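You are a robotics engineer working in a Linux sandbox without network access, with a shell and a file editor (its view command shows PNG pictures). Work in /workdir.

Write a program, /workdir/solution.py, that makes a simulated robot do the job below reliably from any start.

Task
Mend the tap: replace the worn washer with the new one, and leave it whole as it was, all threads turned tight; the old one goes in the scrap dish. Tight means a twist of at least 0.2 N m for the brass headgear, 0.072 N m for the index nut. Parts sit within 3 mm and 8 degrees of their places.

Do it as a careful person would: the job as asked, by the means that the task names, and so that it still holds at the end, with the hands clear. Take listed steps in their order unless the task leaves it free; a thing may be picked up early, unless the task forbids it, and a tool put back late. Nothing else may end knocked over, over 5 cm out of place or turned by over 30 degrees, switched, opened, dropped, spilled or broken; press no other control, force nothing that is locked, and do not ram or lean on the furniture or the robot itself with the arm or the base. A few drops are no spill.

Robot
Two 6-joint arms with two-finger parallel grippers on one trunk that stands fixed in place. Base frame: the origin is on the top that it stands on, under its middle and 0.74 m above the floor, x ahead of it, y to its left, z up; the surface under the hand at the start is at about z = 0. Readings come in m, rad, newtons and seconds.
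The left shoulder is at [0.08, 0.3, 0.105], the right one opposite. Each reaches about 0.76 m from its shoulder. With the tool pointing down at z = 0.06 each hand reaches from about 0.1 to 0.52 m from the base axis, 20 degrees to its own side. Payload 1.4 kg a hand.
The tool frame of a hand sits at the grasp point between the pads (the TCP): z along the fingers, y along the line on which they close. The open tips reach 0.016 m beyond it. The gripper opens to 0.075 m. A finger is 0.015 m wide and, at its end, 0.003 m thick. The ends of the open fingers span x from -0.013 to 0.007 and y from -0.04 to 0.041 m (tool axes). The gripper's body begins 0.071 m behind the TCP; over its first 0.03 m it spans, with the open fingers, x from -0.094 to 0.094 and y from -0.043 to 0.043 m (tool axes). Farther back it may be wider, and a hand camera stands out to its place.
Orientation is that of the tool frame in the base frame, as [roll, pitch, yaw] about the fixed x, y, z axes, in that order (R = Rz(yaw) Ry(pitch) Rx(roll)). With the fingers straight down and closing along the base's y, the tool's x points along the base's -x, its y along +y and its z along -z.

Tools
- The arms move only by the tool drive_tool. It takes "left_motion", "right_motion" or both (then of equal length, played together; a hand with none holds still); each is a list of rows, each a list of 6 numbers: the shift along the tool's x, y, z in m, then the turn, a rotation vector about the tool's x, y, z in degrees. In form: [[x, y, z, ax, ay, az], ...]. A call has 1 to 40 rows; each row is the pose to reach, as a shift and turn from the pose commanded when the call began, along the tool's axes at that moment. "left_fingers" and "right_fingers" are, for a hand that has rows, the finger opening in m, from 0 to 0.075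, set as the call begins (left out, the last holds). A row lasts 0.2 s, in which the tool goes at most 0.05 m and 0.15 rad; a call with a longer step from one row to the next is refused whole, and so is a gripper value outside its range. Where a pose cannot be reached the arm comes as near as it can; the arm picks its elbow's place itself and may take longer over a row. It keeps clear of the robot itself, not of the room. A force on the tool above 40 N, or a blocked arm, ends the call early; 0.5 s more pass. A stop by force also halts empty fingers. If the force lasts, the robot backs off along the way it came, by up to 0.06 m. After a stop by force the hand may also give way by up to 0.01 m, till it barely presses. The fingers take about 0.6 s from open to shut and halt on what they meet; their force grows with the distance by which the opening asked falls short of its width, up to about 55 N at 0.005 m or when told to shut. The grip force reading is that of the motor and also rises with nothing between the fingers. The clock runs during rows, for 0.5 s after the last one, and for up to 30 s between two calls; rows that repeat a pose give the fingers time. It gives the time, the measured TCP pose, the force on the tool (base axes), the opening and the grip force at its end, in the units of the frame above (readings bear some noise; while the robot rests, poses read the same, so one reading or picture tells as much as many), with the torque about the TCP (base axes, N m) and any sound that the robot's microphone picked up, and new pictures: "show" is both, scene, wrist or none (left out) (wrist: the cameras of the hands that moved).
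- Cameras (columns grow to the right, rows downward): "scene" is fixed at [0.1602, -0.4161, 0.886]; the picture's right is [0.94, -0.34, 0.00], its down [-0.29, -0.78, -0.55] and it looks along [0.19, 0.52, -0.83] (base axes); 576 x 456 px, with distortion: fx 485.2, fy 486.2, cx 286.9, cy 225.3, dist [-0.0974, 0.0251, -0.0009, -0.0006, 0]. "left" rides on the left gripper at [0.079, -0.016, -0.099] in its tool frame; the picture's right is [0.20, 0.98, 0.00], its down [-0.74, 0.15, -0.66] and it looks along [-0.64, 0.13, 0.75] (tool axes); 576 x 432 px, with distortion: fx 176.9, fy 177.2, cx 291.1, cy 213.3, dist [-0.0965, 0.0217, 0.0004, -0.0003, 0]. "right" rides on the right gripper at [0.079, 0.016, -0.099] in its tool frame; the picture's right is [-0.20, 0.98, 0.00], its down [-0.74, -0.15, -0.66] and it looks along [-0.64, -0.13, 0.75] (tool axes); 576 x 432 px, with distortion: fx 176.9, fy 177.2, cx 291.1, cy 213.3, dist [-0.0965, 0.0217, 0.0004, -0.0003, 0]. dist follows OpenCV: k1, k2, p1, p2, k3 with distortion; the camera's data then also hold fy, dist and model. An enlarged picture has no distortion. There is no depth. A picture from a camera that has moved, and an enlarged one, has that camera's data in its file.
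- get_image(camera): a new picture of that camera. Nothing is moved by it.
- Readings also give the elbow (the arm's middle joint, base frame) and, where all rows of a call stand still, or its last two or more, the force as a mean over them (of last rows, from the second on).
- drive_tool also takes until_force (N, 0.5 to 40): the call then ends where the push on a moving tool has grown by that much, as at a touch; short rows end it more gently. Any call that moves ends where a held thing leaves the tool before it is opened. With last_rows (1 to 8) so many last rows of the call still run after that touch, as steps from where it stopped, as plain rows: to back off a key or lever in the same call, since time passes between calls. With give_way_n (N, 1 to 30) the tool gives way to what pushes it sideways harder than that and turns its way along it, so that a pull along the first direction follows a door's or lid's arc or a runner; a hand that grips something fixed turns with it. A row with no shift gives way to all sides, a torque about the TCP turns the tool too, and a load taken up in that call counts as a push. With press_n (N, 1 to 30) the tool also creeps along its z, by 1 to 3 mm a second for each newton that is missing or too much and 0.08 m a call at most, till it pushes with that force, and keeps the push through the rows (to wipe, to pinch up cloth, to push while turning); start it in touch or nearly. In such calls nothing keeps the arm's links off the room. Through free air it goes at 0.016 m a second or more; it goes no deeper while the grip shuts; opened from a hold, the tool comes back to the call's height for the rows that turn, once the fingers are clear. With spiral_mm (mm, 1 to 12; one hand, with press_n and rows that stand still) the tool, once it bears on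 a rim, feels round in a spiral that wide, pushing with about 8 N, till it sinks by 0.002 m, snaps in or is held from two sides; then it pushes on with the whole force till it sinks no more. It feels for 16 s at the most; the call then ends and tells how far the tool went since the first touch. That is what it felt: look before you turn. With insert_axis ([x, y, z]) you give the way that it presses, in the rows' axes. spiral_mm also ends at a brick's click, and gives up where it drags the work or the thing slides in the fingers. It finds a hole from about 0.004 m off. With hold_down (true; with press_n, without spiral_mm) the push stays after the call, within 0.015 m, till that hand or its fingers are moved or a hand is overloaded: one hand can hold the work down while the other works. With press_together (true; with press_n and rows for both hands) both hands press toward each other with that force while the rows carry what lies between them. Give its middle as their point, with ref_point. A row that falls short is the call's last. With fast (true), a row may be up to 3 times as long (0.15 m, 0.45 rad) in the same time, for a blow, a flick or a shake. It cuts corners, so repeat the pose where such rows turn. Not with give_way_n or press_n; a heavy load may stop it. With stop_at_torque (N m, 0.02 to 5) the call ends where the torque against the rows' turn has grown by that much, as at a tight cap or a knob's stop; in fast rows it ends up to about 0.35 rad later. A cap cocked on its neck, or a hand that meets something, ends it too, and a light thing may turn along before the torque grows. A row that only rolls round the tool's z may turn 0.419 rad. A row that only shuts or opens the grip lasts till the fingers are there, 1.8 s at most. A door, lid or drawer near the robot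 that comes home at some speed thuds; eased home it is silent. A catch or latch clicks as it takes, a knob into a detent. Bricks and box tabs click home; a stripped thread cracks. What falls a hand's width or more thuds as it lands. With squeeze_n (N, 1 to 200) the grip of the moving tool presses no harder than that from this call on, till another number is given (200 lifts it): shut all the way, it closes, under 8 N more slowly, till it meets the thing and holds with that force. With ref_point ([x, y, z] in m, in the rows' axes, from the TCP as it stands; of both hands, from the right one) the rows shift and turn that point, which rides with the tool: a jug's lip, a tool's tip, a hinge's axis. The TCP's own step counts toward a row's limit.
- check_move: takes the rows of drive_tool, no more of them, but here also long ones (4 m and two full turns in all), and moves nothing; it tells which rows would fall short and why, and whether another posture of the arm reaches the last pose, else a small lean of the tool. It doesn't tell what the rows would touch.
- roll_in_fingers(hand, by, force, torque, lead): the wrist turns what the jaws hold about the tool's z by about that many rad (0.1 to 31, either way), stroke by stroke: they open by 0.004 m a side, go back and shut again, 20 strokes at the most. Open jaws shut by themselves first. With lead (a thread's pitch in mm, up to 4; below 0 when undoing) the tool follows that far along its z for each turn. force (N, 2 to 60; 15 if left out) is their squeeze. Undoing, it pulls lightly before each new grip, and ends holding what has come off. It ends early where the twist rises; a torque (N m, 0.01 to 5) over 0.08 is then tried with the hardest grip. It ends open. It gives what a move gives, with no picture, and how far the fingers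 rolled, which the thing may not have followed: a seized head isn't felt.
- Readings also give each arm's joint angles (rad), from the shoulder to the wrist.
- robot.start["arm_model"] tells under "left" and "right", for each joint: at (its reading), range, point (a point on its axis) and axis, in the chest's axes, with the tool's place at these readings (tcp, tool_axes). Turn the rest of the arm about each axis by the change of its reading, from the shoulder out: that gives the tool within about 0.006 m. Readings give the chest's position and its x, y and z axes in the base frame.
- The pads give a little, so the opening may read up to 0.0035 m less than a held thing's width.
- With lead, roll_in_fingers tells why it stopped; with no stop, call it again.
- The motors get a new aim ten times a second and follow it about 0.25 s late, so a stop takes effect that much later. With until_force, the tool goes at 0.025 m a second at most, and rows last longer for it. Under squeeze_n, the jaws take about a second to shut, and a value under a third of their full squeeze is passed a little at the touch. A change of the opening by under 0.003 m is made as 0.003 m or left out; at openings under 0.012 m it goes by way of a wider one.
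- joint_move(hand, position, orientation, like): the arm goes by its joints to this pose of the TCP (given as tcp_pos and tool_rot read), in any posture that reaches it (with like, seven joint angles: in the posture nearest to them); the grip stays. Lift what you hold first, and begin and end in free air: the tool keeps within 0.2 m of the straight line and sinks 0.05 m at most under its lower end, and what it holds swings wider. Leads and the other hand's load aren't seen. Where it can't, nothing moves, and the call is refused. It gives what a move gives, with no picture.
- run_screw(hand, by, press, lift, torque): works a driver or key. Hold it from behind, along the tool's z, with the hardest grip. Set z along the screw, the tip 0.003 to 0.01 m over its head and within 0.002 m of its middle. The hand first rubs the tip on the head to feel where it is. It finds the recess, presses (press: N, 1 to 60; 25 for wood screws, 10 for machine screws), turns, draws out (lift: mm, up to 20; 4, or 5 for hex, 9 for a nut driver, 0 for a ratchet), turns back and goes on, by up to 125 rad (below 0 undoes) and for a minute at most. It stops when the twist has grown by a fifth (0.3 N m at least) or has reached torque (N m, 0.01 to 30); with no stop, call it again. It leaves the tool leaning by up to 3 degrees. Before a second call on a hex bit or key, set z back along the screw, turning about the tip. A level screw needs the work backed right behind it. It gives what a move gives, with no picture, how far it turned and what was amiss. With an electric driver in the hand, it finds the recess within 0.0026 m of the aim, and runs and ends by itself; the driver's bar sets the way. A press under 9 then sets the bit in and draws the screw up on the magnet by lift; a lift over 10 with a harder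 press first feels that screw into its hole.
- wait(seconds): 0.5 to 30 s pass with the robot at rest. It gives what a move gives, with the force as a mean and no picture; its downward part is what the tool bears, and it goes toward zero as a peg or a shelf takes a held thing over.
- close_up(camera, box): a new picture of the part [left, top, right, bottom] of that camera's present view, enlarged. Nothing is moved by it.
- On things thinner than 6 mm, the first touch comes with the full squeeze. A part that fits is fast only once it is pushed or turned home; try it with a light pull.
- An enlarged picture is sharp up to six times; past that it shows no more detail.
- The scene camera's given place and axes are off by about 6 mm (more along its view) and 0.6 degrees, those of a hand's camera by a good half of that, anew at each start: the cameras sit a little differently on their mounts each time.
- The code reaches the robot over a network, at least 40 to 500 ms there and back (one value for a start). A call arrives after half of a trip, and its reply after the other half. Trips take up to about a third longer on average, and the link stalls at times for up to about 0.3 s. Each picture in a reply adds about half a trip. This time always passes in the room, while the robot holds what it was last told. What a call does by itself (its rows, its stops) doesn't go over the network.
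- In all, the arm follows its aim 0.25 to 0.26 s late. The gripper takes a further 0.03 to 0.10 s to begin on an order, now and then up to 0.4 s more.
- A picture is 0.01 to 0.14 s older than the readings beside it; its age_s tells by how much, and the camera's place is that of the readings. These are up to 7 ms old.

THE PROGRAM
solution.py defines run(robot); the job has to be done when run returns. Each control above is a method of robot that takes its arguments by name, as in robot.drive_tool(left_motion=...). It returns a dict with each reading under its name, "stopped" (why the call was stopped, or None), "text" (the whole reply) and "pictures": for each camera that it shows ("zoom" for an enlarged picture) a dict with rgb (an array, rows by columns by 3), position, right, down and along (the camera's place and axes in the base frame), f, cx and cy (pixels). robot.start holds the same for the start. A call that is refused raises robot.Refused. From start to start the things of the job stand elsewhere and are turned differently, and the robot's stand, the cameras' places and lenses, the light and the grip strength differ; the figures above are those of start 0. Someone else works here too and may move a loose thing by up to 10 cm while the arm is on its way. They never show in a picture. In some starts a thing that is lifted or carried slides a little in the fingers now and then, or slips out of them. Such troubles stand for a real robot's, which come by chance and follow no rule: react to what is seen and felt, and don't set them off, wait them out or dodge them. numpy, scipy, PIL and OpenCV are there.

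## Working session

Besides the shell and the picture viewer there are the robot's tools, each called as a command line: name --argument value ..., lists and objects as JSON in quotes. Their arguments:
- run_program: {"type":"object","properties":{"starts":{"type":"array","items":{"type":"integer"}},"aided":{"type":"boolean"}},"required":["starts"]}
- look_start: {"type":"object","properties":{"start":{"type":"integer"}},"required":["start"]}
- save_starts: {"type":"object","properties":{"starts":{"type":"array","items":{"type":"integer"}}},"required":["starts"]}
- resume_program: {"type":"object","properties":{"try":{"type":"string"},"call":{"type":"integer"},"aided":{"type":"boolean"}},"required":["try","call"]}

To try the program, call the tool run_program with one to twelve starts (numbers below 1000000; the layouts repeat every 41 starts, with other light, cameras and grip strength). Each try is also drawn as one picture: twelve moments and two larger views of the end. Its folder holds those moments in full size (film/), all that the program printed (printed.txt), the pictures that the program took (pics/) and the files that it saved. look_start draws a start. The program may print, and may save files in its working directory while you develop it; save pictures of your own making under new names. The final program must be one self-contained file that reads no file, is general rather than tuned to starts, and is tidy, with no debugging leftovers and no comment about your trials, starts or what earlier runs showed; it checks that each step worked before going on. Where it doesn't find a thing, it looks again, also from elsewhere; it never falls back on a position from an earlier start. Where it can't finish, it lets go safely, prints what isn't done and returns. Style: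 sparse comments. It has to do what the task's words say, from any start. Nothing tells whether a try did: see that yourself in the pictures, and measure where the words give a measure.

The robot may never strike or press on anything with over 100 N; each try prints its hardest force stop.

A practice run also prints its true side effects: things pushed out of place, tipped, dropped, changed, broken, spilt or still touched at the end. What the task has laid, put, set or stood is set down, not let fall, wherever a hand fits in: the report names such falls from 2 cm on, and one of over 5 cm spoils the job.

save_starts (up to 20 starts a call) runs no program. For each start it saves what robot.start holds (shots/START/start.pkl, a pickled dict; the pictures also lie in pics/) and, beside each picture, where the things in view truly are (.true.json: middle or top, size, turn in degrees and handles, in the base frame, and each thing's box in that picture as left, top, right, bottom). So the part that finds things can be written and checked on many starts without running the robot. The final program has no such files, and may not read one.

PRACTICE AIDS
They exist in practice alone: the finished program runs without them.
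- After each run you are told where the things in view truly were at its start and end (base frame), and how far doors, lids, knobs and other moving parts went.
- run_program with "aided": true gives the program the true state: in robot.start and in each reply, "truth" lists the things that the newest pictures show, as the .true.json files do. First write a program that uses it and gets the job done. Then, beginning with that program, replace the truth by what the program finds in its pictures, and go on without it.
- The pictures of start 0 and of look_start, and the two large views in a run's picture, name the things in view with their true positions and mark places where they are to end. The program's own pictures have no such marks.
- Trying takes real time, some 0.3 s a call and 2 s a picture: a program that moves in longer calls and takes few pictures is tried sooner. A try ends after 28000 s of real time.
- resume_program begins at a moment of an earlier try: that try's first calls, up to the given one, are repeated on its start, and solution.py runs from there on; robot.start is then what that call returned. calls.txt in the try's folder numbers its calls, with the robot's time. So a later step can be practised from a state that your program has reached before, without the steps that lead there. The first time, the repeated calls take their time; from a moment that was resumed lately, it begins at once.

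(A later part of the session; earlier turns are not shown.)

```bash
cd /workdir && sed -n 1,420p tap.py
```

```text
from base import *

SEAL = dict(z=0.069, top=0.071, width=0.0365)
RING = dict(z=0.1295, width=0.0215, height=0.005)
FOOT = dict(z=0.059, free=0.0645, width=0.02, height=0.009)
DISH = dict(floor=0.013, half=0.042)
NUT_GRIP, NUT_FREE = 0.1358, 0.1413
HANDLE_GRIP = 0.121
WASHER_SEAT, WASHER_LENGTH = 0.045, 0.04
PITCH = 0.002
QUARTER = np.pi / 2
SWING = np.radians(50)
SIDE = np.radians(72)
ENTRY_YAW = np.radians(39)
STAND = np.array([0.042, 0.055, PLATE['top']])
CLEARING = np.array([-0.04, -0.16, BOARD['top']])
OVER_ALL = 0.165
LOOKOUTS = [(0, -0.1), (0, 0.1), (-0.08, -0.17), (-0.06, 0.19), (0.04, -0.2), (-0.1, 0.02), (0.07, 0)]
NUDGES = [0, 0, 0.0015, -0.0015, 0.003, -0.003]

def heading(a):
    return np.array([np.cos(a), np.sin(a), 0.0])

def wrap(a, period=2 * np.pi):
    return (a + period / 2) % period - period / 2

def off_axis(P):
    return np.hypot(P[0], P[1])

def level(P, z):
    return np.array([P[0], P[1], z], float)

def ground(P):
    on_plate = (np.abs(P[..., :2]) < PLATE['half']).all(-1)
    on_board = (np.abs(P[..., :2] - [BOARD['x'], 0]) < BOARD['half']).all(-1)
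    return np.where(on_plate, PLATE['top'], on_board * BOARD['top'])

def cylinder(c, P, up, radius, low, high, arcs=()):
    """Points and tangents of a cylinder's two sides and of the named halves of its rims, as seen from c."""
    s = unit(np.cross(up, c - P))
    f = np.cross(s, up) * np.sign((c - P) @ up)
    h = np.linspace(low, high, int((high - low) / 0.0015) + 2)[:, None]
    points, tangents = [P + h * up + s * radius, P + h * up - s * radius], [h * 0 + up] * 2
    a = np.linspace(0.1, np.pi - 0.1, int(radius / 0.0005))[:, None]
    for height, half in arcs:
        points.append(P + height * up + radius * (np.cos(a) * s + half * np.sin(a) * f))
        tangents.append(half * np.cos(a) * f - np.sin(a) * s)
    return np.concatenate(points), np.concatenate(tangents)

def washer_shape(c, P, up, length=0.039):
    disc = cylinder(c, P, up, 0.0094, 0.0005, 0.0065, [(0.0003, 1), (0.0065, -1)])
    stem = cylinder(c, P, up, 0.0038, 0.009, length, [(length, -1)] * (length > 0.038))
    return np.concatenate([disc, stem], 1)

def crown_shape(c, P, up):
    ring = cylinder(c, P, up, 0.0107, 0.068, 0.073, [(0.068, 1)])
    nut = cylinder(c, P, up, 0.0096, 0.073, 0.086, [(0.073, 1), (0.0863, -1)])
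    return np.concatenate([ring, nut], 1)

def top_shape(c, P, up):
    return np.concatenate([crown_shape(c, P, up), cylinder(c, P, up, 0.0222, 0.009, 0.026, [(0.009, 1)])], 1)

def handle_shape(c, P, yaw):
    a, points, tangents = np.linspace(0, 2 * np.pi, 20, endpoint=False)[:, None], [], []
    for k in range(4):
        arm = heading(yaw + k * QUARTER)
        ball = P + Z * 0.062 + arm * 0.0235
        s = unit(np.cross(arm, c - ball))
        t = unit(np.cross(s, c - ball))
        shaft = cylinder(c, P + Z * 0.062, arm, 0.003, 0.011, 0.017)
        points += [ball + 0.0051 * (np.cos(a) * s + np.sin(a) * t), shaft[0]]
        tangents += [np.cos(a) * t - np.sin(a) * s, shaft[1]]
    points, front = np.concatenate(points), unit(level(c - P, 0))
    shown = ((points - P) @ front > 0) | (np.abs((points - P) @ np.cross(front, Z)) > 0.012)
    return points[shown], np.concatenate(tangents)[shown]

# Lengths run along a part's axis from its foot. mark: the stretch and radius that have its colour;
# rests: where it touches the ground when it lies, and how high its axis is there.
Part = namedtuple('Part', 'name colour mark shape least rests grip gap widths squeeze weight carry')
TOP = Part('top of the tap', is_blue, (0.069, 0.072, 0.0107), top_shape, 0.12, [(0.012, 0.0185), (0.062, 0.022)],
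           NUT_GRIP - FOOT['z'], 0.034, (0.017, 0.0202), 200, 2.5, 0.098)
NEW = Part('new washer', is_brass, (0.01, 0.036, 0.0038), washer_shape, 0.18, [(0.003, 0.0098), (0.039, 0.0038)],
           0.0305, 0.026, (0.004, 0.009), 25, 0, 0.12)
WORN = NEW._replace(name='worn washer', colour=is_dull, least=0.16)

class Edges:
    def __init__(self, view, blur=1.2):
        self.view, self.I = view, balanced(view, blur)
        self.slope = [np.gradient(np.log(self.I + 0.25), axis=k) * blur for k in (1, 0)]

    def fit(self, shape, P, reach, step=1.0):
        """Slides an outline over the picture; gives the ray on which P then lies, and how well it fits."""
        v, (points, tangents) = self.view, shape
        uv = v.px(points)
        t = unit(v.px(points + tangents * 1e-4) - uv + 1e-9).astype(np.float32)
        grid = np.arange(-reach, reach + step / 2, step)
        shifts = np.stack(np.meshgrid(grid, grid), -1).reshape(-1, 1, 2)
        gx, gy = (sample(g, shifts + uv) for g in self.slope)
        across = np.linalg.norm(gx * t[:, 1:] - gy * t[:, :1], axis=2)
        along = np.linalg.norm(gx * t[:, :1] + gy * t[:, 1:], axis=2)
        score = (np.sqrt(across) - np.sqrt(along)).mean(1)
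        return v.ray(v.px(P) + shifts[score.argmax(), 0]), score.max()

    def place(self, shape, P, up, reach, normal=Z):
        """Finds where on the plane through P an outline fits best, within about `reach` metres."""
        v = self.view
        reach *= v.f[0] / np.linalg.norm(P - v.c)
        for reach, step in [(reach, max(1.5, reach / 20)), (4, 1.0), (1.5, 0.3)]:
            ray, score = self.fit(shape(v.c, P, up), P, reach, step)
            P = v.c + ray * ((P - v.c) @ normal) / (ray @ normal)
        return P, score

    def share(self, colour, P, up, low, high, radius):
        front = unit(np.cross(up, np.cross(self.view.c - P, up))) * radius
        return colour(sample(self.I, self.view.px(P + front + np.linspace(low, high, 20)[:, None] * up))).mean()

    def recognise(self, part, poses, reach):
        """Of the given poses (foot, axis), the one in which the part shows best, moved to where it shows."""
        best, found = part.least, None
        for P, up in poses:
            P, score = self.place(part.shape, P, up, reach)
            if score > best and self.share(part.colour, P, up, *part.mark) > 0.4:
                best, found = score, (P, up)
        self.best = best
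        return found

def poses_on(part, view, uv):
    """The ways in which a part may stand or lie so that its mark shows at uv."""
    mark, levels = np.mean(part.mark[:2]), [0, BOARD['top'], PLATE['top']]
    for z in levels + [SEAL['top']]:
        P = view.on_level(uv, z + mark) - Z * mark
        if z == (SEAL['top'] if off_axis(P) < 0.02 else ground(P)):
            yield P, Z
    (s0, h0), (s1, h1) = part.rests
    for a, z0, z1 in product(np.radians(np.arange(0, 360, 10)), levels, levels):
        slope = np.clip((z1 + h1 - z0 - h0) / (s1 - s0), -0.7, 0.7)
        up = heading(a) * np.sqrt(1 - slope ** 2) + Z * slope
        P = view.on_level(uv, z0 + h0 + slope * (mark - s0)) - up * mark
        if ground(P + up * s0) == z0 and ground(P + up * s1) == z1:
            yield P, up

def poses_about(part, P, up):
    if up[2] > 0.9:
        return [(P, up)]
    mark = np.mean(part.mark[:2])
    return [(P + (up - turned) * mark, turned) for turned in (rot(Z * a) @ up for a in np.radians(np.arange(-8, 8.1, 2)))]

def spots(view, colour, near):
    """Patches of a colour on or by the board, the nearest to a place first."""
    found = []
    for blob in blobs(colour(balanced(view, 0.6)), 5)[:60]:
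        uv = np.argwhere(blob).mean(0)[::-1]
        P = view.on_level(uv, 0.03)
        if view.ray(uv)[2] < 0 and (np.abs(P[:2] - [BOARD['x'], 0]) < np.add(BOARD['half'], 0.07)).all():
            found.append((off_axis(P[:2] - near[:2]) - 0.004 * np.sqrt(min(blob.sum(), 60)), *uv))
    return [np.array(spot[1:]) for spot in sorted(found)]

def locate_dish(view):
    step = 0.003
    x, y = np.arange(-0.22, 0.2, step), np.arange(-0.3, 0.36, step)
    uv = view.px(x[:, None, None] * X + y[None, :, None] * Y + Z * 0.027)
    red = np.float32(is_red(sample(balanced(view), uv)) & view.inside(uv))
    radius = np.hypot(*np.mgrid[-28:29, -28:29]) * step
    pattern = np.where(radius < 0.048, 1, -1.0 * (radius > 0.06) * (radius < 0.084))
    score = cv2.filter2D(red, -1, np.float32(pattern), borderType=cv2.BORDER_CONSTANT) / (pattern > 0).sum()
    i, j = np.nonzero(blobs(score > score.max() - 0.05, 1)[0])
    return np.array([x[i].mean(), y[j].mean(), DISH['floor']]) if score.max() > 0.6 else None

def hand_points(gap):
    """Points on the fingers, and on housing, camera and wrist, in the tool's axes from the fingertips."""
    finger = [[sx * (0.0055 + 0.42 * d), sy * (gap / 2 + 0.003 + 0.33 * d), -d]
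              for d, sx, sy in product(np.arange(0, 0.088, 0.011), (-1, 0, 1), (-1, -0.5, 0, 0.5, 1))]
    housing = product(np.linspace(-0.04, 0.04, 5), np.linspace(-0.043, 0.043, 5), np.arange(-0.22, -0.08, 0.022))
    camera = [(x, y, z) for x, z in [(0.063, -0.129), (0.095, -0.101), (0.109, -0.118)] for y in (-0.04, -0.016, 0.008)]
    return np.array(finger), np.array([*housing, *camera])

class Profile:
    """An upright, metric picture of the plane through the tap's axis."""
    step = 2e-4

    def __init__(self, view):
        self.view = view
        self.towards = unit(level(-view.c, 0))
        self.across = np.cross(self.towards, Z)
        self.u, self.z = np.arange(-0.05, 0.05, self.step), np.arange(0.04, 0.185, self.step)
        uv = view.px(self.point(self.u[None, :, None], self.z[:, None, None]))
        self.I = np.where(view.inside(uv, 0)[..., None], sample(balanced(view), uv), np.float32(1))

    def point(self, u, z):
        return u * self.across + z * Z

    def match(self, mask, width, height):
        w, h = (int(a / self.step / 2) * 2 + 1 for a in (width, height))
        pattern = np.pad(np.ones((h, w), np.float32), 8, constant_values=-1)
        score = cv2.filter2D(np.float32(mask), -1, pattern / (w * h), borderType=cv2.BORDER_CONSTANT)
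        i, j = np.nonzero(blobs(score > score.max() - 0.01, 1)[0])
        return self.point(self.u[j].mean(), self.z[i].mean()), score.max()

    def ring(self):
        P, score = self.match(is_blue(self.I), RING['width'], RING['height'])
        return P + (self.view.c - P) * 0.0085 / off_axis(self.view.c) * Z if score > 0.35 else None

    def foot(self):
        P, score = self.match(is_brass(self.I), FOOT['width'], FOOT['height'])
        return P if score > 0.2 else None

    def stem(self, part, top):
        """Whether the last stretch of a washer's stem shows over the mouth, up to this height."""
        edges = Edges(self.view)
        P, score = edges.place(lambda c, P, up: cylinder(c, P, up, 0.0038, -0.011, 0, [(0, -1)]), Z * top, Z, 0.002, self.towards)
        self.scores = (score, edges.share(part.colour, P, Z, -0.011, -0.001, 0.0038), *(P - Z * top))
        return score > 0.15 and edges.share(part.colour, P, Z, -0.011, -0.001, 0.0038) > 0.4

    def seal(self):
        for blob in blobs(is_red(self.I), 1000):
            i, j = np.nonzero(blob)
            if 0.031 < np.ptp(j) * self.step < 0.042 and np.ptp(i) * self.step < 0.013:
                ends = np.array([[e, i[np.abs(j - e) < 12].mean()] for e in (j.min(), j.max())])
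                ends[:, 0] += scan(self.I, ends, np.array([[1.0, 0]] * 2), 5)[0]
                return [self.point(self.u[0] + u * self.step, self.z[0] + z * self.step) for u, z in ends]
        return None

    def true_view(self):
        """The camera's pose, corrected by the known size and place of the red seal."""
        ends = self.seal()
        if ends is None:
            return self.view
        span = ends[1] - ends[0]
        Q = rot(np.cross(unit(span), self.across))
        scale = SEAL['width'] / np.linalg.norm(span)
        return self.view.at(Z * SEAL['z'] + Q @ (self.view.c - np.mean(ends, 0)) * scale, Q @ self.view.R)

class Job:
    """The left hand works; the right one lends its camera. Places count from the foot of the tap's axis."""

    def __init__(self, robot):
        self.robot = robot
        self.hand, self.eye = Arm(robot, 'left'), Arm(robot, 'right')
        self.lean, self.sight, self.stand = TILT, None, None
        self.last_seen = {}

    # Moving

    def upright(self, p, swing=0.0, lean=None):
        return attitude(self.hand.bearing(p) + swing, self.lean if lean is None else lean)

    def route(self, p, R):
        """The way to a pose in free air, with the hand tilted outwards only as far as its reach asks."""
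        outwards = heading(self.hand.bearing(p) - QUARTER)
        for tilt in np.arange(0, 0.7, 0.04):
            try:
                return self.hand.line(p, rot(outwards * tilt) @ R)
            except Trouble:
                pass
        raise Trouble('a place is out of reach')

    def go(self, p, swing=0.0, **options):
        for _ in range(3):
            if self.hand.follow(self.route(p, self.upright(p, swing)), **options):
                return
        raise Trouble('the way is blocked')

    def rise(self, z):
        p, R = self.hand.pose()
        if p[2] < z - 0.01:
            self.go(level(p, z), np.arctan2(-R[0, 1], R[1, 1]) - self.hand.bearing(p))

    def travel(self, P, swing=0.0):
        z = self.hand.held.carry if self.hand.held else OVER_ALL
        self.rise(z)
        self.go(level(P, z), swing)

    def clearance(self, P, R, gap):
        tips = P + R @ (TIP - self.hand.point)
        fingers, body = (tips + points @ R.T for points in hand_points(gap))
        points = np.vstack([fingers, body])
        posts = [(0, 0, 0.026, 0.086)] + [(x, 0, 0.014, 0.062) for x in (-0.035, -0.06, -0.085)]
        if self.stand is not None:
            posts += [(*self.stand[:2], 0.029, self.stand[2] + 0.068), (*self.stand[:2], 0.011, self.stand[2] + 0.088)]
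        gaps = [np.maximum(np.hypot(points[:, 0] - x, points[:, 1] - y) - r, points[:, 2] - top).min() for x, y, r, top in posts]
        low = np.vstack([body, fingers[ground(fingers) > ground(tips)]])
        return min(*gaps, (low[:, 2] - ground(low)).min())

    def stance(self, P, gap, ways):
        """Of the ways (cost, swing, lean) to hold the hand at P, the best one that it can reach."""
        def loss(way):
            return way[0] - min(self.clearance(P, self.upright(P, *way[1:]), gap), 0.012)
        for _, swing, lean in sorted(ways, key=loss):
            try:
                self.hand.line(P + heading(self.hand.bearing(P)) * 0.012 + Z * 0.035, self.upright(P, swing, lean), 0.1, 0.3)
            except Trouble:
                continue
            return swing, lean
        raise Trouble('a place is out of reach')

    def come_to(self, P, gap, swings=np.radians([0, 20, -20, 40, -40, 60, -60, 90, -90])):
        """Brings the hand 4 cm over P, as near to its present lean as reach and room allow; gives its swing."""
        ways = [(0.002 * abs(swing) + 0.01 * more, swing, self.lean + more) for swing in swings for more in np.arange(0, 0.55, 0.04)]
        swing, self.lean = self.stance(P, gap, ways)
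        self.travel(P, swing)
        self.go(P + Z * 0.04, swing)
        return swing

    def turn(self, z0, z1, a0, a1, **options):
        n, q, path = int(abs(a1 - a0) / 0.12) + 1, self.hand.q, []
        for k in np.arange(1, n + 1) / n:
            q = self.hand.joints(Z * (z0 + (z1 - z0) * k), self.upright(Z, a0 + (a1 - a0) * k), q)
            path.append(q)
        return self.hand.follow(path, **options)

    # Seeing

    def look(self):
        """Corrects the hand's reading of its pose from the edges of the plate and the board."""
        seen = self.hand.picture()
        v = fit_bench(seen)
        if v.support < 80:
            v = fit_bench(seen, rough=True)
        self.hand.board = seen.board
        if v.support >= 80:
            self.hand.correct(v)
        return self.hand.camera(seen)

    def find_tap(self):
        hand, eye = self.hand, self.eye
        for arm in (eye, hand):
            arm.sync()
            arm.move(level(arm.pose()[0], 0.22), attitude(0, 0.5))
        origin, score = find_bench(View(self.robot.start['pictures']['scene']))
        if score < 0.45:
            for arm in (eye, hand):
                arm.move(arm.points[0] * [1, 1.4, 0] + [0.2, 0, 0.25], attitude(arm.points[0][1] * 1.5, 0.6))
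            views = [View(self.robot.get_image(camera='scene')['pictures']['scene']), hand.picture(), eye.picture()]
            origin, score = max(map(find_bench, views), key=lambda found: found[1])
        if score < 0.3:
            raise Trouble('the tap was not found')
        hand.origin = origin
        for P in np.array([[-0.05, 0, 0.2], [-0.03, 0.05, 0.22], [0, -0.05, 0.22]]):
            hand.move(P, self.upright(P, lean=0.45))
            seen = hand.picture()
            v = fit_bench(seen, rough=True)
            if v.support >= 150:
                hand.origin = eye.origin = origin + 0.6 * level(seen.c - v.c, 0)
                hand.correct(v)
                return
        raise Trouble('the tap was not found from close by')

    def find_fingertips(self):
        for spot in [(-0.12, -0.1), (-0.14, -0.17), (-0.03, -0.17), (-0.13, -0.13)]:
            self.go(level(spot, 0.19))
            self.go(level(spot, 0.085))
            done = self.hand.calibrate()
            self.rise(0.19)
            if done:
                return self.go(Z * 0.18)
        raise Trouble('the fingertips were not found')

    def watch(self):
        """Brings the other hand's camera beside the tap, level with its mouth."""
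        eye, d = self.eye, heading(SIDE)
        eye.move(-d * 0.17 + Z * 0.2, attitude(SIDE, 0.55))
        v = fit_bench(eye.picture(), rough=True)
        eye.board = v.board
        if v.support >= 80:
            eye.correct(v)
        eye.move(-d * 0.14 + Z * 0.097, attitude(SIDE + 0.11, 0.97))
        self.sight = eye.camera()

    def stand_back(self):
        eye = self.eye
        if self.sight is not None:
            self.sight = None
            eye.move(-heading(SIDE) * 0.17 + Z * 0.22, attitude(SIDE, 0.55))
            eye.move(level(eye.points[0] + [0.26, -0.05, 0], 0.26) - eye.origin, attitude(-0.2, 0.6))

    def profile(self, seal_shows=True):
        if self.sight is None:
            self.travel(Z)
            self.watch()
        size = np.array([58, 43.5])
        uv = self.eye.lens.at(self.sight.c, self.sight.R).px(Z * 0.112)
        reply = self.robot.close_up(camera=self.eye.side, box=[int(a) for a in np.r_[uv - size, uv + size]])
        v = View(reply['pictures']['zoom']).at(self.sight.c, self.sight.R)
        v.board = self.eye.board
        for _ in range(2 * seal_shows):
            v = self.sight = Profile(v).true_view()
        return Profile(v)

    def carry_by(self, seen, low, high, beyond):
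        """From now on the hand steers the held thing's lower end, and leans so that the thing is upright."""
        hand, c = self.hand, seen.view.c
        p, R = hand.pose()
        low, high = (c + (P - c) * ((p - c) @ R[:, 1]) / ((P - c) @ R[:, 1]) for P in (low, high))
        up = unit(high - low)
        hand.point = hand.point + R.T @ (low - up * beyond - p)
        self.lean = np.arctan2(-up @ R[:, 0], -up @ R[:, 2])

    def gauge_top(self):
        seen = self.profile()
        ring, foot = seen.ring(), seen.foot()
        if ring is None or foot is None or abs(np.linalg.norm(foot - ring) - 0.066) > 0.008:
            return False
        self.carry_by(seen, ring + unit(foot - ring) * 0.066, ring, 0.0045)
        return True

    def gauge_washer(self):
        seen = self.profile()
        edges, (p, R) = Edges(seen.view), self.hand.pose()
        tip = p + R @ (TIP - self.hand.point)

        def best(angles, start):
            fits = []
            for a in angles:
                up = rot(R[:, 1] * a) @ Z
                fits.append((*edges.place(lambda *pose: washer_shape(*pose, 0.024), start(up), up, 0.008, R[:, 1]), a, up))
            return max(fits, key=lambda fit: fit[1])
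        P, _, a, _ = best(np.radians(np.arange(-36, 37, 4)), lambda up: tip - up * NEW.grip)
        P, score, _, up = best(a + np.radians(np.arange(-3, 3.1, 0.75)), lambda up: P)
        self.scores = (score,)
        if score < 0.18:
```

```bash
cd /workdir && sed -n 420,900p tap.py
```

```text
        if score < 0.18:
            return False
        self.carry_by(seen, P, P + up * 0.02, 0)
        return True

    def gauge(self):
        """Measures from the side how the part sits in the fingers, from higher up if it doesn't show."""
        hand = self.hand
        for _ in range(4):
            if self.gauge_top() if hand.held is TOP else self.gauge_washer():
                return
            hand.lower(min(hand.pose()[0][2] + 0.008, 0.106))
        raise Trouble(f'the {hand.held.name} is not seen under the fingers')

    def find_top(self, P):
        """Where the top stands on its foot near P, and which way its handle points."""
        edges = Edges(self.hand.picture(P + Z * 0.07))
        P, score = edges.place(crown_shape, P, Z, 0.012)
        yaws = np.radians(np.arange(0, 90, 1.5))
        fits = [edges.fit(handle_shape(edges.view.c, P, yaw), P, 2)[1] for yaw in yaws]
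        self.scores = (score, max(fits))
        return (P, yaws[np.argmax(fits)]) if score > 0.13 else (None, None)

    def confirm(self, part, P, up):
        edges = Edges(self.hand.picture(P + up * part.grip * 0.6, 64))
        found = edges.recognise(part, poses_about(part, P, up), 0.015)
        self.scores = (edges.best,)
        return found

    def spot(self, part, view, near):
        for uv in spots(view, part.colour, near)[:5]:
            edges = Edges(self.hand.picture(view.on_level(uv, 0.03), 64))
            found = edges.recognise(part, poses_on(part, view, uv), 0.008)
            found = found and edges.recognise(part, poses_about(part, *found), 0.003)
            self.scores = (edges.best,)
            if found:
                return found
        return None

    def search(self, name, find, near=None):
        for place in ([] if near is None else [np.clip(near[:2], [-0.1, -0.2], [0.05, 0.2])]) + LOOKOUTS:
            if place[1] < -0.04:
                self.stand_back()
            self.travel(place)
            found = find(self.look(), np.array(place if near is None else near))
            if found is not None:
                return found
        raise Trouble(f'the {name} was not found')

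    def nut_height(self, seal_shows=True):
        """The height at which to grip the nut, if the top sits in the tap's mouth."""
        ring = self.profile(seal_shows).ring()
        if ring is not None and off_axis(ring) < 0.008 and abs(ring[2] - RING['z']) < 0.018:
            return ring[2] + NUT_GRIP - RING['z']
        return None

    def seated(self, part):
        if part is TOP:
            return (self.nut_height() or 1) < NUT_FREE + 0.0025
        seen = self.profile()
        return seen.stem(part, WASHER_SEAT + WASHER_LENGTH) and not seen.stem(part, WASHER_SEAT + WASHER_LENGTH + 0.016)

    # Taking and leaving

    def let_go(self, gap):
        self.hand.held, self.hand.point, self.lean = None, TIP, TILT
        self.hand.fingers(gap)

    def grip(self, widths, squeeze=200):
        self.hand.fingers(0, squeeze_n=squeeze)
        return widths[0] < self.hand.gap < widths[1]

    def hold(self, part, foot):
        """Notes that the part is in the fingers; the hand now steers its foot."""
        p, R = self.hand.pose()
        self.hand.held, self.hand.point = part, TIP + R.T @ (foot - p) * [1, 0, 1]
        if part is TOP:
            self.stand = None

    def reach(self, P, gap, swing=0.0, find=lambda P: P):
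        """Lowers the open fingers to P, which `find` checks from close by."""
        hand = self.hand
        for _ in range(3):
            hand.move(*hand.above(P, self.upright(P, swing), 0.018), left_fingers=gap)
            self.look()
            P, aim = find(P), P
            if P is None or np.linalg.norm(P - aim) < 0.005:
                break
        if P is not None:
            hand.trim(hand.above(P, self.upright(P, swing), 0.018)[0], 0.0015, 0.003)
            hand.lower(P[2] + 0.002)
            hand.trim(P, 0.0008)
        return P

    def take(self, part, P, up, tips, swing, squeeze):
        """Grips the part with the fingertips at `tips`, or where a close look shows that they belong."""
        def close(aim):
            found = self.confirm(part, P + aim - tips, up)
            return found and found[0] + tips - P
        aim = self.reach(tips, part.gap, swing, close)
        if aim is not None and self.grip(part.widths, squeeze):
            self.hold(part, P + aim - tips)
            return True
        self.let_go(part.gap)
        return False

    def take_standing(self, part, P):
        tips = P + Z * part.grip
        if part is TOP:
            yaw = self.find_top(P)[1] or 0.0
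            swing = self.come_to(tips, part.gap, [wrap(yaw + self.hand.bearing(Z) - self.hand.bearing(P) - ENTRY_YAW, QUARTER)])
        else:
            swing = self.come_to(tips, part.gap)
        if self.take(part, P, Z, tips, swing, part.squeeze):
            self.hand.lower(P[2] + 0.012)

    def take_lying(self, part, P, up):
        """Grips a lying part across its axis; gives the lean of the hand that would then hold it upright."""
        hand, middle = self.hand, P + up * (part.grip + 0.004 * (part is TOP))
        slant, ways = np.arccos(up[2]), []
        along = np.arctan2(up[1], up[0]) - hand.bearing(middle)
        for side, lean in product((1, -1), np.radians(np.arange(-15, 61, 5))):
            if part is NEW and slant - lean < 1.0:
                cost = 0.003 * (slant - lean)
            else:
                cost = 0.005 + 0.004 * abs(lean - 0.3)
            ways.append((cost, wrap(along + (side < 0) * np.pi), -side * lean))
        swing, self.lean = self.stance(middle, part.gap, ways)
        room = middle[2] - ground(middle) - 0.0055 * abs(np.sin(self.lean))
        tips = middle + self.upright(middle, swing)[:, 2] * min(0.006, room / np.cos(self.lean))
        self.travel(tips, swing)
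        self.go(tips + Z * 0.04, swing)
        if self.take(part, P, up, tips, swing, 12 if part is TOP else part.squeeze):
            R = hand.pose()[1]
            return np.arctan2(-up @ R[:, 0], -up @ R[:, 2])
        return None

    def set_down(self, P, gap, press, swing=0.0):
        hand = self.hand
        p, R = hand.above(P, self.upright(P, swing), 0.008)
        hand.move(p, R, step=0.015)
        hand.trim(p, 0.001, 0.002)
        hand.lower(P[2] - press)
        self.last_seen[hand.held.name] = P
        self.let_go(gap)

    def right_top(self):
        """Lifts the lying top by its nut in a light grip, so that it swings upright, and parks it."""
        hand = self.hand
        hand.point = TIP
        p = hand.pose()[0]
        for z in np.linspace(p[2], TOP.carry + TOP.grip, 5)[1:]:
            hand.move(*hand.pose(self.route(level(p, z), hand.pose()[1])[-1]), step=0.006, hold=1)
        self.lean = 0.5
        self.go(level(p, TOP.carry + TOP.grip))
        self.grip(TOP.widths)
        self.hold(TOP, hand.pose()[0] - Z * TOP.grip)
        self.travel(Z)
        self.look()
        self.park_top()

    def right_washer(self, lean):
        """Stands the lying washer on the clearing; if the hand can't lean that far, lays it there crosswise."""
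        hand, spot = self.hand, CLEARING
        self.rise(NEW.carry)
        if abs(lean) < 1.1:
            self.lean = np.clip(lean, -0.95, 0.85)
            swing = self.come_to(spot, NEW.gap)
        else:
            spot = spot + Z * NEW.rests[0][1]
            swing = self.come_to(spot, NEW.gap, [-QUARTER, QUARTER])
        self.look()
        self.set_down(spot, NEW.gap, 0.002, swing)

    def fetch(self, part):
        """Finds the part, in the tap or wherever else it stands or lies, and tries to take it up."""
        near = self.last_seen.get(part.name)
        if near is not None and off_axis(near) < 0.04:
            z = self.nut_height() if part is TOP else None
            if z is not None:
                return self.unscrew(z)
            if part is WORN and self.seated(part):
                return self.draw_worn()
        P, up = self.search(part.name, lambda view, near: self.spot(part, view, near), near)
        self.last_seen[part.name] = P
        if P[1] < -0.03 or up[2] < 0.9:
            self.stand_back()
        if up[2] > 0.9:
            return self.take_standing(part, P)
        lean = self.take_lying(part, P, up)
        if lean is not None and part is TOP:
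            self.right_top()
        elif lean is not None and part is NEW:
            self.right_washer(lean)

    def carry(self, part, deliver, arrived, first=None):
        """Fetches and delivers a part, anew if it slips out or is missed, till a look shows it in its place."""
        hand = self.hand
        for attempt in range(10):
            try:
                first() if first and not attempt else self.fetch(part)
                if not hand.held:
                    continue
                deliver()
            except Lost:
                self.last_seen[part.name] = hand.pose()[0]
                self.let_go(part.gap)
            if arrived():
                return
        raise Trouble(f'the {part.name} could not be brought to its place')

    # The steps

    def grip_nut(self, z, swing):
        for _ in range(3):
            self.hand.trim(Z * z, 0.0015, 0.001)
            if self.grip(TOP.widths):
                return
            self.let_go(TOP.gap)
            self.reach(Z * z, TOP.gap, swing)
        raise Trouble('the fingers do not find the index nut')

    def unscrew(self, z=NUT_GRIP):
        """Turns the whole top out by its nut, till a light pull lifts it."""
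        hand, pull = self.hand, np.eye(6)[1] * 0.06
        self.travel(Z)
        self.look()
        self.reach(Z * min(z, NUT_FREE + 0.008), 0.032, -SWING)
        for _ in range(24):
            end = SWING if z < NUT_FREE + 0.0003 else 0.0
            low, z = min(z, NUT_FREE), z + PITCH * (end + SWING) / (2 * np.pi)
            high = min(z, NUT_FREE)
            self.grip_nut(low, -SWING)
            self.turn(low, high, -SWING, end, learn=False)
            if not end:
                before = hand.pose()[0][2]
                hand.send([hand.aim - pull] * 4)
                if hand.pose()[0][2] - before > 0.004:
                    break
                hand.send([hand.aim + pull] * 2)
            self.let_go(0.03)
            self.turn(high, high, end, -SWING)
        else:
            raise Trouble('the headgear does not come free')
        self.hold(TOP, hand.pose()[0] - Z * TOP.grip)
        hand.lower(FOOT['z'] + 0.018)
        self.gauge()
        hand.trim(Z * hand.pose()[0][2], 0.0015, 0.003)
        hand.move(Z * 0.095, self.upright(Z), step=0.005)

    def park_top(self):
        if off_axis(self.hand.pose()[0]) < 0.02:
            self.gauge()
        self.travel(STAND)
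        self.look()
        self.set_down(STAND, 0.04, 0.003)

    def top_parked(self):
        if off_axis(self.last_seen[TOP.name] - STAND) < 0.015:
            self.rise(0.135)
            found = self.confirm(TOP, STAND, Z)
            self.stand = found and found[0]
        return self.stand is not None

    def draw_worn(self):
        tips = Z * (WASHER_SEAT + WORN.grip)
        self.go(Z * 0.135)
        self.reach(tips, 0.022)
        if not self.grip(WORN.widths, WORN.squeeze):
            self.last_seen[WORN.name] = tips
            return self.let_go(0.022)
        self.hold(WORN, Z * WASHER_SEAT)
        self.hand.move(Z * 0.085, self.upright(Z), step=0.005)
        self.gauge_washer()

    def scrap_worn(self):
        near = None
        for _ in range(4):
            near = self.search('scrap dish', lambda view, _: locate_dish(view), np.array([0, 0.1]) if near is None else near)
            swing = self.come_to(near, WORN.gap)
            dish = locate_dish(self.look())
            if dish is not None and off_axis(dish - near) < 0.015:
                p, R = self.hand.pose()
                lying = (R @ (TIP - self.hand.point))[2] < 0.015
                return self.set_down(dish + Z * WORN.rests[0][1] * lying, WORN.gap, 0.001, swing)
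        raise Trouble('the scrap dish is not where it was seen')

    def worn_scrapped(self):
        near = self.last_seen[WORN.name]
        self.rise(0.13)
        view = self.look()
        dish = locate_dish(view)
        found = dish is not None and off_axis(dish - near) < 0.1 and self.spot(WORN, view, dish)
        return bool(found) and np.abs(found[0] + found[1] * 0.015 - dish)[:2].max() < DISH['half']

    def centre(self, mouth, z, entry):
        """Holds the part at height z so that the shoulder alone brings it upright over the mouth at `entry`."""
        hand = self.hand
        for _ in range(5):
            self.gauge()
            (p, R), (p0, R0) = hand.above(level(mouth, entry), self.upright(Z), z - entry), hand.pose()
            askew = np.linalg.norm(rotvec(R @ R0.T)[:2]) > 0.025
            if not askew and off_axis(p - p0) < 0.0007 and abs(p[2] - p0[2]) < 0.0015:
                return
            if askew or np.linalg.norm(p - p0) > 0.004:
                hand.move(p + Z * 0.002, R, step=0.005)
                self.look()
            hand.trim(p, 0.0004, 0.001)

    def sink(self, z):
        if self.hand.pose()[0][2] > z + 0.001:
            self.hand.lower(z)
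        return self.hand.pose()[0][2] < z + 0.0025

    def seat_washer(self):
        hand = self.hand
        self.travel(Z)
        if self.sight is None:
            self.watch()
        self.go(Z * 0.088)
        self.look()
        for nudge in NUDGES:
            self.centre(heading(SIDE) * nudge, 0.077, 0.069)
            if self.sink(0.07) and self.sink(0.064):
                break
            hand.lower(0.08)
        else:
            raise Trouble('the new washer does not enter the tap')
        seat = Z * max(WASHER_SEAT, SEAL['top'] + 0.002 - np.linalg.norm(hand.point - TIP))
        p, R = hand.above(seat, self.upright(Z), 0.005)
        hand.move(p, R, step=0.004)
        hand.trim(p, 0.001, 0.0015)
        self.sink(seat[2] - 0.0005)
        self.last_seen[NEW.name] = seat
        self.let_go(0.02)

    def washer_seated(self):
        self.rise(0.135)
        return off_axis(self.last_seen[NEW.name]) < 0.04 and self.seated(NEW)

    def seat_top(self):
        hand = self.hand
        self.travel(Z)
        self.look()
        for nudge in NUDGES:
            mouth = heading(SIDE) * nudge
            self.centre(mouth, 0.089, 0.078)
            if self.sink(0.081) and self.sink(0.076):
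                self.gauge_top()
                hand.trim(hand.above(level(mouth / 2, 0.07), self.upright(Z), 0.005)[0], 0.0006, 0.002)
                if self.sink(0.067):
                    self.sink(0.063)
                    self.last_seen[TOP.name] = hand.pose()[0]
                    return self.let_go(0.032)
            hand.lower(0.092)
        raise Trouble('the headgear does not enter the tap')

    def top_seated(self):
        return off_axis(self.last_seen[TOP.name]) < 0.04 and self.seated(TOP)

    def handle_yaw(self, z=NUT_GRIP):
        for _ in range(3):
            yaw = self.find_top(Z * (z - TOP.grip))[1]
            if yaw is not None:
                return yaw
            self.look()
        raise Trouble('the handle is not seen')

    def stroke(self, z, half):
        self.grip_nut(z, half)
        self.turn(z, z - 0.001, half, -half, learn=False, relax=False)
        self.let_go(0.03)

    def screw_in(self):
        """Runs the top most of the way down its thread; tells whether it has sunk as it should."""
        z = first = self.nut_height(False) or NUT_FREE
        self.reach(Z * z, 0.032, SWING)
        for k in range(9):
            self.stroke(z, SWING)
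            z = max(z - PITCH * SWING / np.pi, NUT_GRIP)
            self.turn(z, z, -SWING, SWING if k < 8 else 0.6)
        return (self.nut_height(False) or 1) < max(first - 0.003, NUT_GRIP + 0.002)

    def run_home(self):
        """Short strokes, till the fingers slip round the nut and the handle stands still; gives the handle's yaw."""
        yaw = self.handle_yaw()
        for _ in range(12):
            self.stroke(NUT_GRIP + 0.0003, 0.6)
            self.turn(NUT_GRIP, NUT_GRIP, -0.6, 0.6)
            yaw, before = self.handle_yaw(), yaw
            if (before - yaw + 0.1) % QUARTER < 0.3:
                return yaw
        raise Trouble('the headgear does not screw home')

    def pull(self, yaw, angle):
        """Turns the handle by two of its balls; gives the twist at the end, or None if the fingers came off."""
        hand, swing = self.hand, wrap(yaw - self.hand.bearing(Z) - 0.28, QUARTER) + 0.28
        hand.fingers(0.072)
        hand.point = TIP * 0.3
        self.reach(Z * HANDLE_GRIP, 0.072, swing)
        held = self.grip((0.05, 0.06)) and self.turn(HANDLE_GRIP, HANDLE_GRIP, swing, swing - angle - 0.05,
                                                     learn=False, relax=False, hold=5)
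        twist = hand.torque[2] if held and hand.gap > 0.05 else None
        self.let_go(0.072)
        self.rise(0.15)
        self.go(Z * 0.15)
        self.look()
        return twist

    def tighten(self):
        """The last pull on the handle drags the nut along, tightens both threads and squares the handle."""
        for _ in range(3):
            yaw = self.run_home()
            angle = left = yaw if 0.25 < yaw < 0.7 else 0.45
            goal, twist = yaw - angle, None
            for _ in range(3):
                twist = self.pull(goal + left, left)
                left = wrap(self.handle_yaw() - goal - 0.3, QUARTER) + 0.3
                if twist is not None or left < 0.1:
                    break
            if twist > 0.28 if twist is not None else left < angle - 0.15:
                return
            self.reach(Z * NUT_GRIP, 0.032, 0.6)
        raise Trouble('the threads do not come tight')

    def open_tap(self):
        self.find_tap()
        self.find_fingertips()
        self.watch()
        self.carry(TOP, self.park_top, self.top_parked, self.unscrew)

    def remove_washer(self):
        self.carry(WORN, self.scrap_worn, self.worn_scrapped, self.draw_worn)

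    def fit_washer(self):
        self.carry(NEW, self.seat_washer, self.washer_seated)

    def close_tap(self):
        for _ in range(3):
            self.carry(TOP, self.seat_top, self.top_seated)
            if self.screw_in():
                return
        raise Trouble('the headgear does not catch its thread')

    def withdraw(self):
        """Sets down what is still held, and takes both hands clear."""
        part = self.hand.held
        try:
            if part is TOP:
                self.travel(STAND)
                self.set_down(STAND, 0.04, 0.003)
            elif part:
                self.stand_back()
                self.set_down(CLEARING, part.gap, 0.001, self.come_to(CLEARING, part.gap))
        except Trouble:
            pass
        self.let_go(max(self.hand.gap, TOP.gap))
        self.rise(0.2)
        self.stand_back()

def run(robot):
    job = Job(robot)
    steps = [('take the top off the tap', job.open_tap), ('put the worn washer in the scrap dish', job.remove_washer),
             ('fit the new washer', job.fit_washer), ('screw the top back in', job.close_tap), ('tighten both threads', job.tighten)]
    try:
        while steps:
            steps[0][1]()
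            steps.pop(0)
    except (Trouble, robot.Refused) as trouble:
        print(f'Stopped, as {trouble}. Not done:', '; '.join(name for name, _ in steps))
    try:
        job.withdraw()
    except (Trouble, robot.Refused) as trouble:
        print(f'The hands are not clear, as {trouble}.')
```

```bash
cd /workdir && cat dev.py; echo ------; cat devkit.py; echo ------; cat mk.sh; echo ------; cat rp.py; echo -----; cat vv.py; echo -----; cat pics_of.py; echo ----; cat dev6.py; echo ----; cat solution.py; ls runs; ls /tmp/views.pkl; nproc
```

```text
from devkit import *
from tap import *
import tap
S=lambda J,*a: say(J.robot,*a)
trace(Job,'look',lambda J,v,arm,*a: S(J,'look',state(arm)))
trace(Job,'gauge_top',lambda J,r: S(J,'gauge',state(J.hand),'point',J.hand.point*1000,f'lean {np.degrees(J.lean):.1f}',true(J.robot,'headgear')))
trace(Job,'gauge_washer',lambda J,r: S(J,'gauge',f'{r:.2f}',state(J.hand),'point',J.hand.point*1000,f'lean {np.degrees(J.lean):.1f}',true(J.robot,J.held)))
trace(Job,'reach',lambda J,r,P,*a,**k: S(J,'reach',None if r is None else r*1000,state(J.hand)))
trace(Job,'grip',lambda J,r,*a,**k: S(J,'grip',r,state(J.hand),J.hand.reply['left_grasp_force']))
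trace(Job,'sink',lambda J,r,z: S(J,'sink',z,r,state(J.hand)))
trace(Job,'stance',lambda J,r,P,g: S(J,'stance',P*1000,np.degrees(r)))
trace(Job,'find_top',lambda J,r,P: S(J,'top',r[0] is not None and (r[0]*1000,round(np.degrees(r[1]))),np.round(np.array(J.scores)*100),true(J.robot,'headgear','handle','nut')))
trace(Job,'find_washer',lambda J,r,P: S(J,'washer',r is not None and r*1000,np.round(np.array(J.scores)*100),true(J.robot,'new')))
trace(Job,'turn',lambda J,r,*a,**k: k and S(J,'turn',state(J.hand)))
trace(Job,'nut_height',lambda J,r: S(J,f'nut {r*1000:.1f}',true(J.robot,'headgear','handle','nut')))
trace(Job,'set_down',lambda J,r,P,*a: S(J,'set down',P*1000,state(J.hand)))
for n in ['find_tap','find_fingertips','watch','unscrew','park_top','scrap_worn','fetch_new','seat_washer','fetch_top','seat_top','screw_in','pull_up']:
    trace(Job,n,lambda J,r,*a,n=n: S(J,'==',n,f"t {J.robot.last.get('t',0):.0f}"))
JOB=[]
def main(rob):
    tap_of(rob); J=Job(rob); JOB.append(J)
    try: J.mend()
    except Trouble as e: S(J,'TROUBLE',e); print('TROUBLE',e); J.robot.get_image(camera='scene'); J.hand.picture()
    S(J,'END',true(rob,'headgear','handle','nut','new','worn','seal','dish'))
------
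"""Development wrapper: records every reply, replays them offline, prints the truth."""
import pickle,os,sys,time,glob,numpy as np,cv2,traceback
np.set_printoptions(precision=1,suppress=True,linewidth=220)
def pack(r):
    r=dict(r); r['pictures']={k:dict(p,rgb=cv2.imencode('.png',np.asarray(p['rgb']))[1]) for k,p in (r.get('pictures') or {}).items()}; return r
def unpack(r):
    r=dict(r); r['pictures']={k:dict(p,rgb=cv2.imdecode(p['rgb'],1)) for k,p in r['pictures'].items()}; return r
def records(path):
    out=[]
    with open(path,'rb') as f:
        while True:
            try: out.append(pickle.load(f))
            except EOFError: return out
class End(BaseException): pass
class Rec:
    def __init__(s,robot,old=None,upto=None,quiet=False):
        s.r=robot; s.n=0; s.truth={}; s.fresh={}; s.quiet=quiet
        s.old=records(old)[:None if upto is None else upto+1] if old else []
        s.Refused=robot.Refused if robot else RuntimeError
        s.f=open('log.pkl','wb') if robot else None
        s.start=unpack(s.old[0][2]) if s.old else robot.start
        s.note('start',{},s.start)
    def note(s,name,k,r):
        for t in r.get('truth') or []: s.truth[t['name']]=t; s.fresh[t['name']]=s.n
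        s.last=r
        if s.f: pickle.dump(s.old[s.n] if s.n<len(s.old) else (name,k,pack(r)),s.f); s.f.flush()
    @property
    def live(s): return s.r is None or s.n>=len(s.old)-1
    def __getattr__(s,name):
        if name.startswith('__'): raise AttributeError
        def f(**k):
            if s.n+1<len(s.old):
                n0,k0,r=s.old[s.n+1]
                if n0!=name: raise End(f'replay differs at {s.n+1}: {name} for {n0}')
                r=unpack(r)
            elif s.r is None: raise End('end of log')
            else: r=getattr(s.r,name)(**k)
            s.n+=1; s.note(name,k,r)
            if name in ('drive_tool','wait','joint_move') and s.live and not s.quiet:
                for l in r['text'].split('\n'):
                    if not l.startswith(('t:','left_','right_','chest','left joints','right joints')) and l.strip(): say(s,'  ##',l[:160])
            return r
        return f
def say(rob,*a):
    if rob.live: print(rob.n,*a,**(dict(file=open('dev.txt','a')) if rob.r is not None else {}))
def state(arm):
    p,R=arm.pose(); yaw=np.degrees(np.arctan2(-R[0,1],R[1,1]))
    return f"p {p*1000} yaw {yaw:.0f} tilt {np.degrees(np.arctan2(-R[2,0],-R[2,2])):.1f} side {np.degrees(np.arcsin(R[2,1])):.1f} gap {arm.gap*1000:.1f} Tz {arm.torque[2]:.2f}"
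def true(rob,*names):
    o=np.array(rob.start_tap); out=[]
    for n in names:
        t=[v for k,v in rob.truth.items() if n in k]; f=[v for k,v in rob.fresh.items() if n in k]
        if t: t=t[0]; out.append(f"{n}{'' if f[0]>=rob.n-1 else '(old)'} {np.round((np.array(t['centre'])-o)*1000).astype(int)} y{t['yaw']:.0f} t{t['tilt']:.0f}")
    return ' | '.join(out)
def trace(cls,name,after):
    f=getattr(cls,name)
    def g(self,*a,**k):
        r=f(self,*a,**k); after(self,r,*a,**k); return r
    setattr(cls,name,g)
def tap_of(rob):
    rob.start_tap=np.r_[rob.truth['index nut']['centre'][:2],0] if 'index nut' in rob.truth else np.zeros(3)
------
#!/bin/bash
# mk.sh module [run call]
if [ -z "$2" ]; then a=""; else a=",'/workdir/runs/$2/log.pkl',$3"; fi
cat > /workdir/solution.py <<EOF
import sys; sys.path.insert(0,'/workdir')
from $1 import *
def run(robot):
    main(Rec(robot$a))
EOF
------
"""replay helper: python rp.py RUN  -> Job with all Profiles in PROF"""
import sys; sys.path.insert(0,'/workdir')
from devkit import *
from vv import sheet
import tap
PROF=[]
trace(tap.Job,'profile',lambda J,r,*a,**k: PROF.append((J.robot.n,r)))
def shown(p,masks=True):
    im=np.clip(p.I*p.view.board,0,255).astype(np.uint8)[::-1].copy()
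    if masks:
        for f,c in [(tap.is_red,(255,255,0)),(tap.is_blue,(0,255,255)),(tap.is_brass,(255,0,255))]:
            cs,_=cv2.findContours(f(p.I)[::-1].astype(np.uint8),cv2.RETR_LIST,cv2.CHAIN_APPROX_NONE); cv2.drawContours(im,cs,-1,c,1)
    return im
def replay(run,main,quiet=True):
    rob=Rec(None,f'/workdir/runs/{run}/log.pkl',quiet=quiet)
    out=sys.stdout
    if quiet: sys.stdout=open('/dev/null','w')
    try: main(rob)
    except (End,Exception) as e: print('ended:',repr(e),file=out)
    sys.stdout=out
    return rob
-----
import sys,pickle,glob,numpy as np,cv2
from harness import *
from PIL import Image
def load(p): return pickle.load(open(p,'rb'))
def sheet(ims,out,cols,w=None):
    ims=[Image.fromarray(np.ascontiguousarray(i)) for i in ims]
    if w: ims=[i.resize((w,int(i.height*w/i.width)),Image.LANCZOS) for i in ims]
    W=max(i.width for i in ims);H=max(i.height for i in ims)
    M=Image.new('RGB',(W*cols,H*((len(ims)+cols-1)//cols)))
    for k,i in enumerate(ims): M.paste(i,((k%cols)*W,(k//cols)*H))
    M.save(out)
if __name__=='__main__':
    sheet([load(p)['view'].rgb for p in sys.argv[4:]],sys.argv[1],int(sys.argv[2]),int(sys.argv[3]) or None)
-----
import sys; sys.path.insert(0,'/workdir')
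from devkit import *
from vv import sheet
R=records(f'runs/{sys.argv[1]}/log.pkl')
ims=[list(unpack(R[int(i)][2])['pictures'].values())[-1]['rgb'] for i in sys.argv[4:]]
sheet(ims,'pics/sheet.png',int(sys.argv[2]),int(sys.argv[3]))
----
import dev
from dev import *
def tilt(rob,n): return [v for k,v in rob.truth.items() if n in k][0]
def views(J,P):
    for d in [(0,0),(-0.04,-0.06),(-0.05,0.06)]:
        J.go([P[0]+d[0],P[1]+d[1],OVER_ALL]); J.look(J.hand); J.hand.picture(P); S(J,'views')
def fetch_new(J):
    rob=J.robot; hand=J.hand; grip=Z*STEM_GRIP
    J.stand_back()
    def spot(view): return next((P for P in map(J.find_washer, brass_spots(view)[:4]) if P is not None), None)
    def close(P):
        P = J.find_washer(P - grip)
        return None if P is None else P + grip
    for h in (0.015,0.025,0.04,0.06,0.09,0.12,0.12):
        P = J.search([(0, -0.1), (-0.08, -0.17), (0, 0.1)], spot, 'new washer') + grip
        swing, J.lean = J.stance(P, 0.026)
        J.go(P * [1, 1, 0] + Z * 0.14, swing); J.go(P + Z * 0.04, swing)
        J.reach(P, 0.026, swing, close); J.grip('new washer', STEM_WIDTH, 25)
        J.go([0,-0.15,0.0395+h] if h>0.02 else P+Z*h)
        J.let_go(0.03); J.rise(OVER_ALL); hand.picture()
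        S(J,'DROP',h,state(hand),true(rob,'new'))
        if tilt(rob,'new')['tilt']>20: break
    views(J,np.array(tilt(rob,'new')['centre'])-rob.start_tap)
    grip = Z * (NUT_GRIP - FOOT['z'])
    for h in (0.02,0.03,0.045,0.06,0.075,0.075):
        J.go(J.stand*[1,1,0]+Z*OVER_ALL); J.go(J.stand + grip + Z * 0.035, left_fingers=0.034); J.look(hand)
        P, yaw = J.find_top(J.stand); J.stand=P
        J.reach(P + grip, 0.034); J.grip('top', NUT_WIDTH)
        J.go(STAND+grip+Z*h)
        J.let_go(0.034); J.rise(0.2); hand.picture()
        S(J,'DROP',h,state(hand),true(rob,'headgear','nut'))
        if tilt(rob,'nut')['tilt']>20: break
    views(J,np.array(tilt(rob,'handle')['centre'])-rob.start_tap)
    raise Trouble('done')
Job.fetch_new=fetch_new
----
import sys; sys.path.insert(0,'/workdir')
from dev6 import *
def run(robot):
    main(Rec(robot,'/workdir/runs/028_start2/log.pkl',116))
002_start1
003_start0
004_start0
005_start0
006_start0
007_start3
008_start0
008_start16
008_start5
008_start9
009_start0
010_start14
010_start5
010_start9
011_start0
012_start0
013_start0
014_start0
015_start0
016_start0
017_start0
018_start0
019_start0
020_start14
020_start16
020_start5
020_start9
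021_start0
022_start0
023_start0
024_start0
025_start0
026_start12
026_start14
026_start16
026_start4
026_start5
026_start9
027_start5
028_start0
028_start1
028_start10
028_start11
028_start13
028_start15
028_start17
028_start2
028_start3
028_start6
028_start7
028_start8
029_start2
/tmp/views.pkl
2
```

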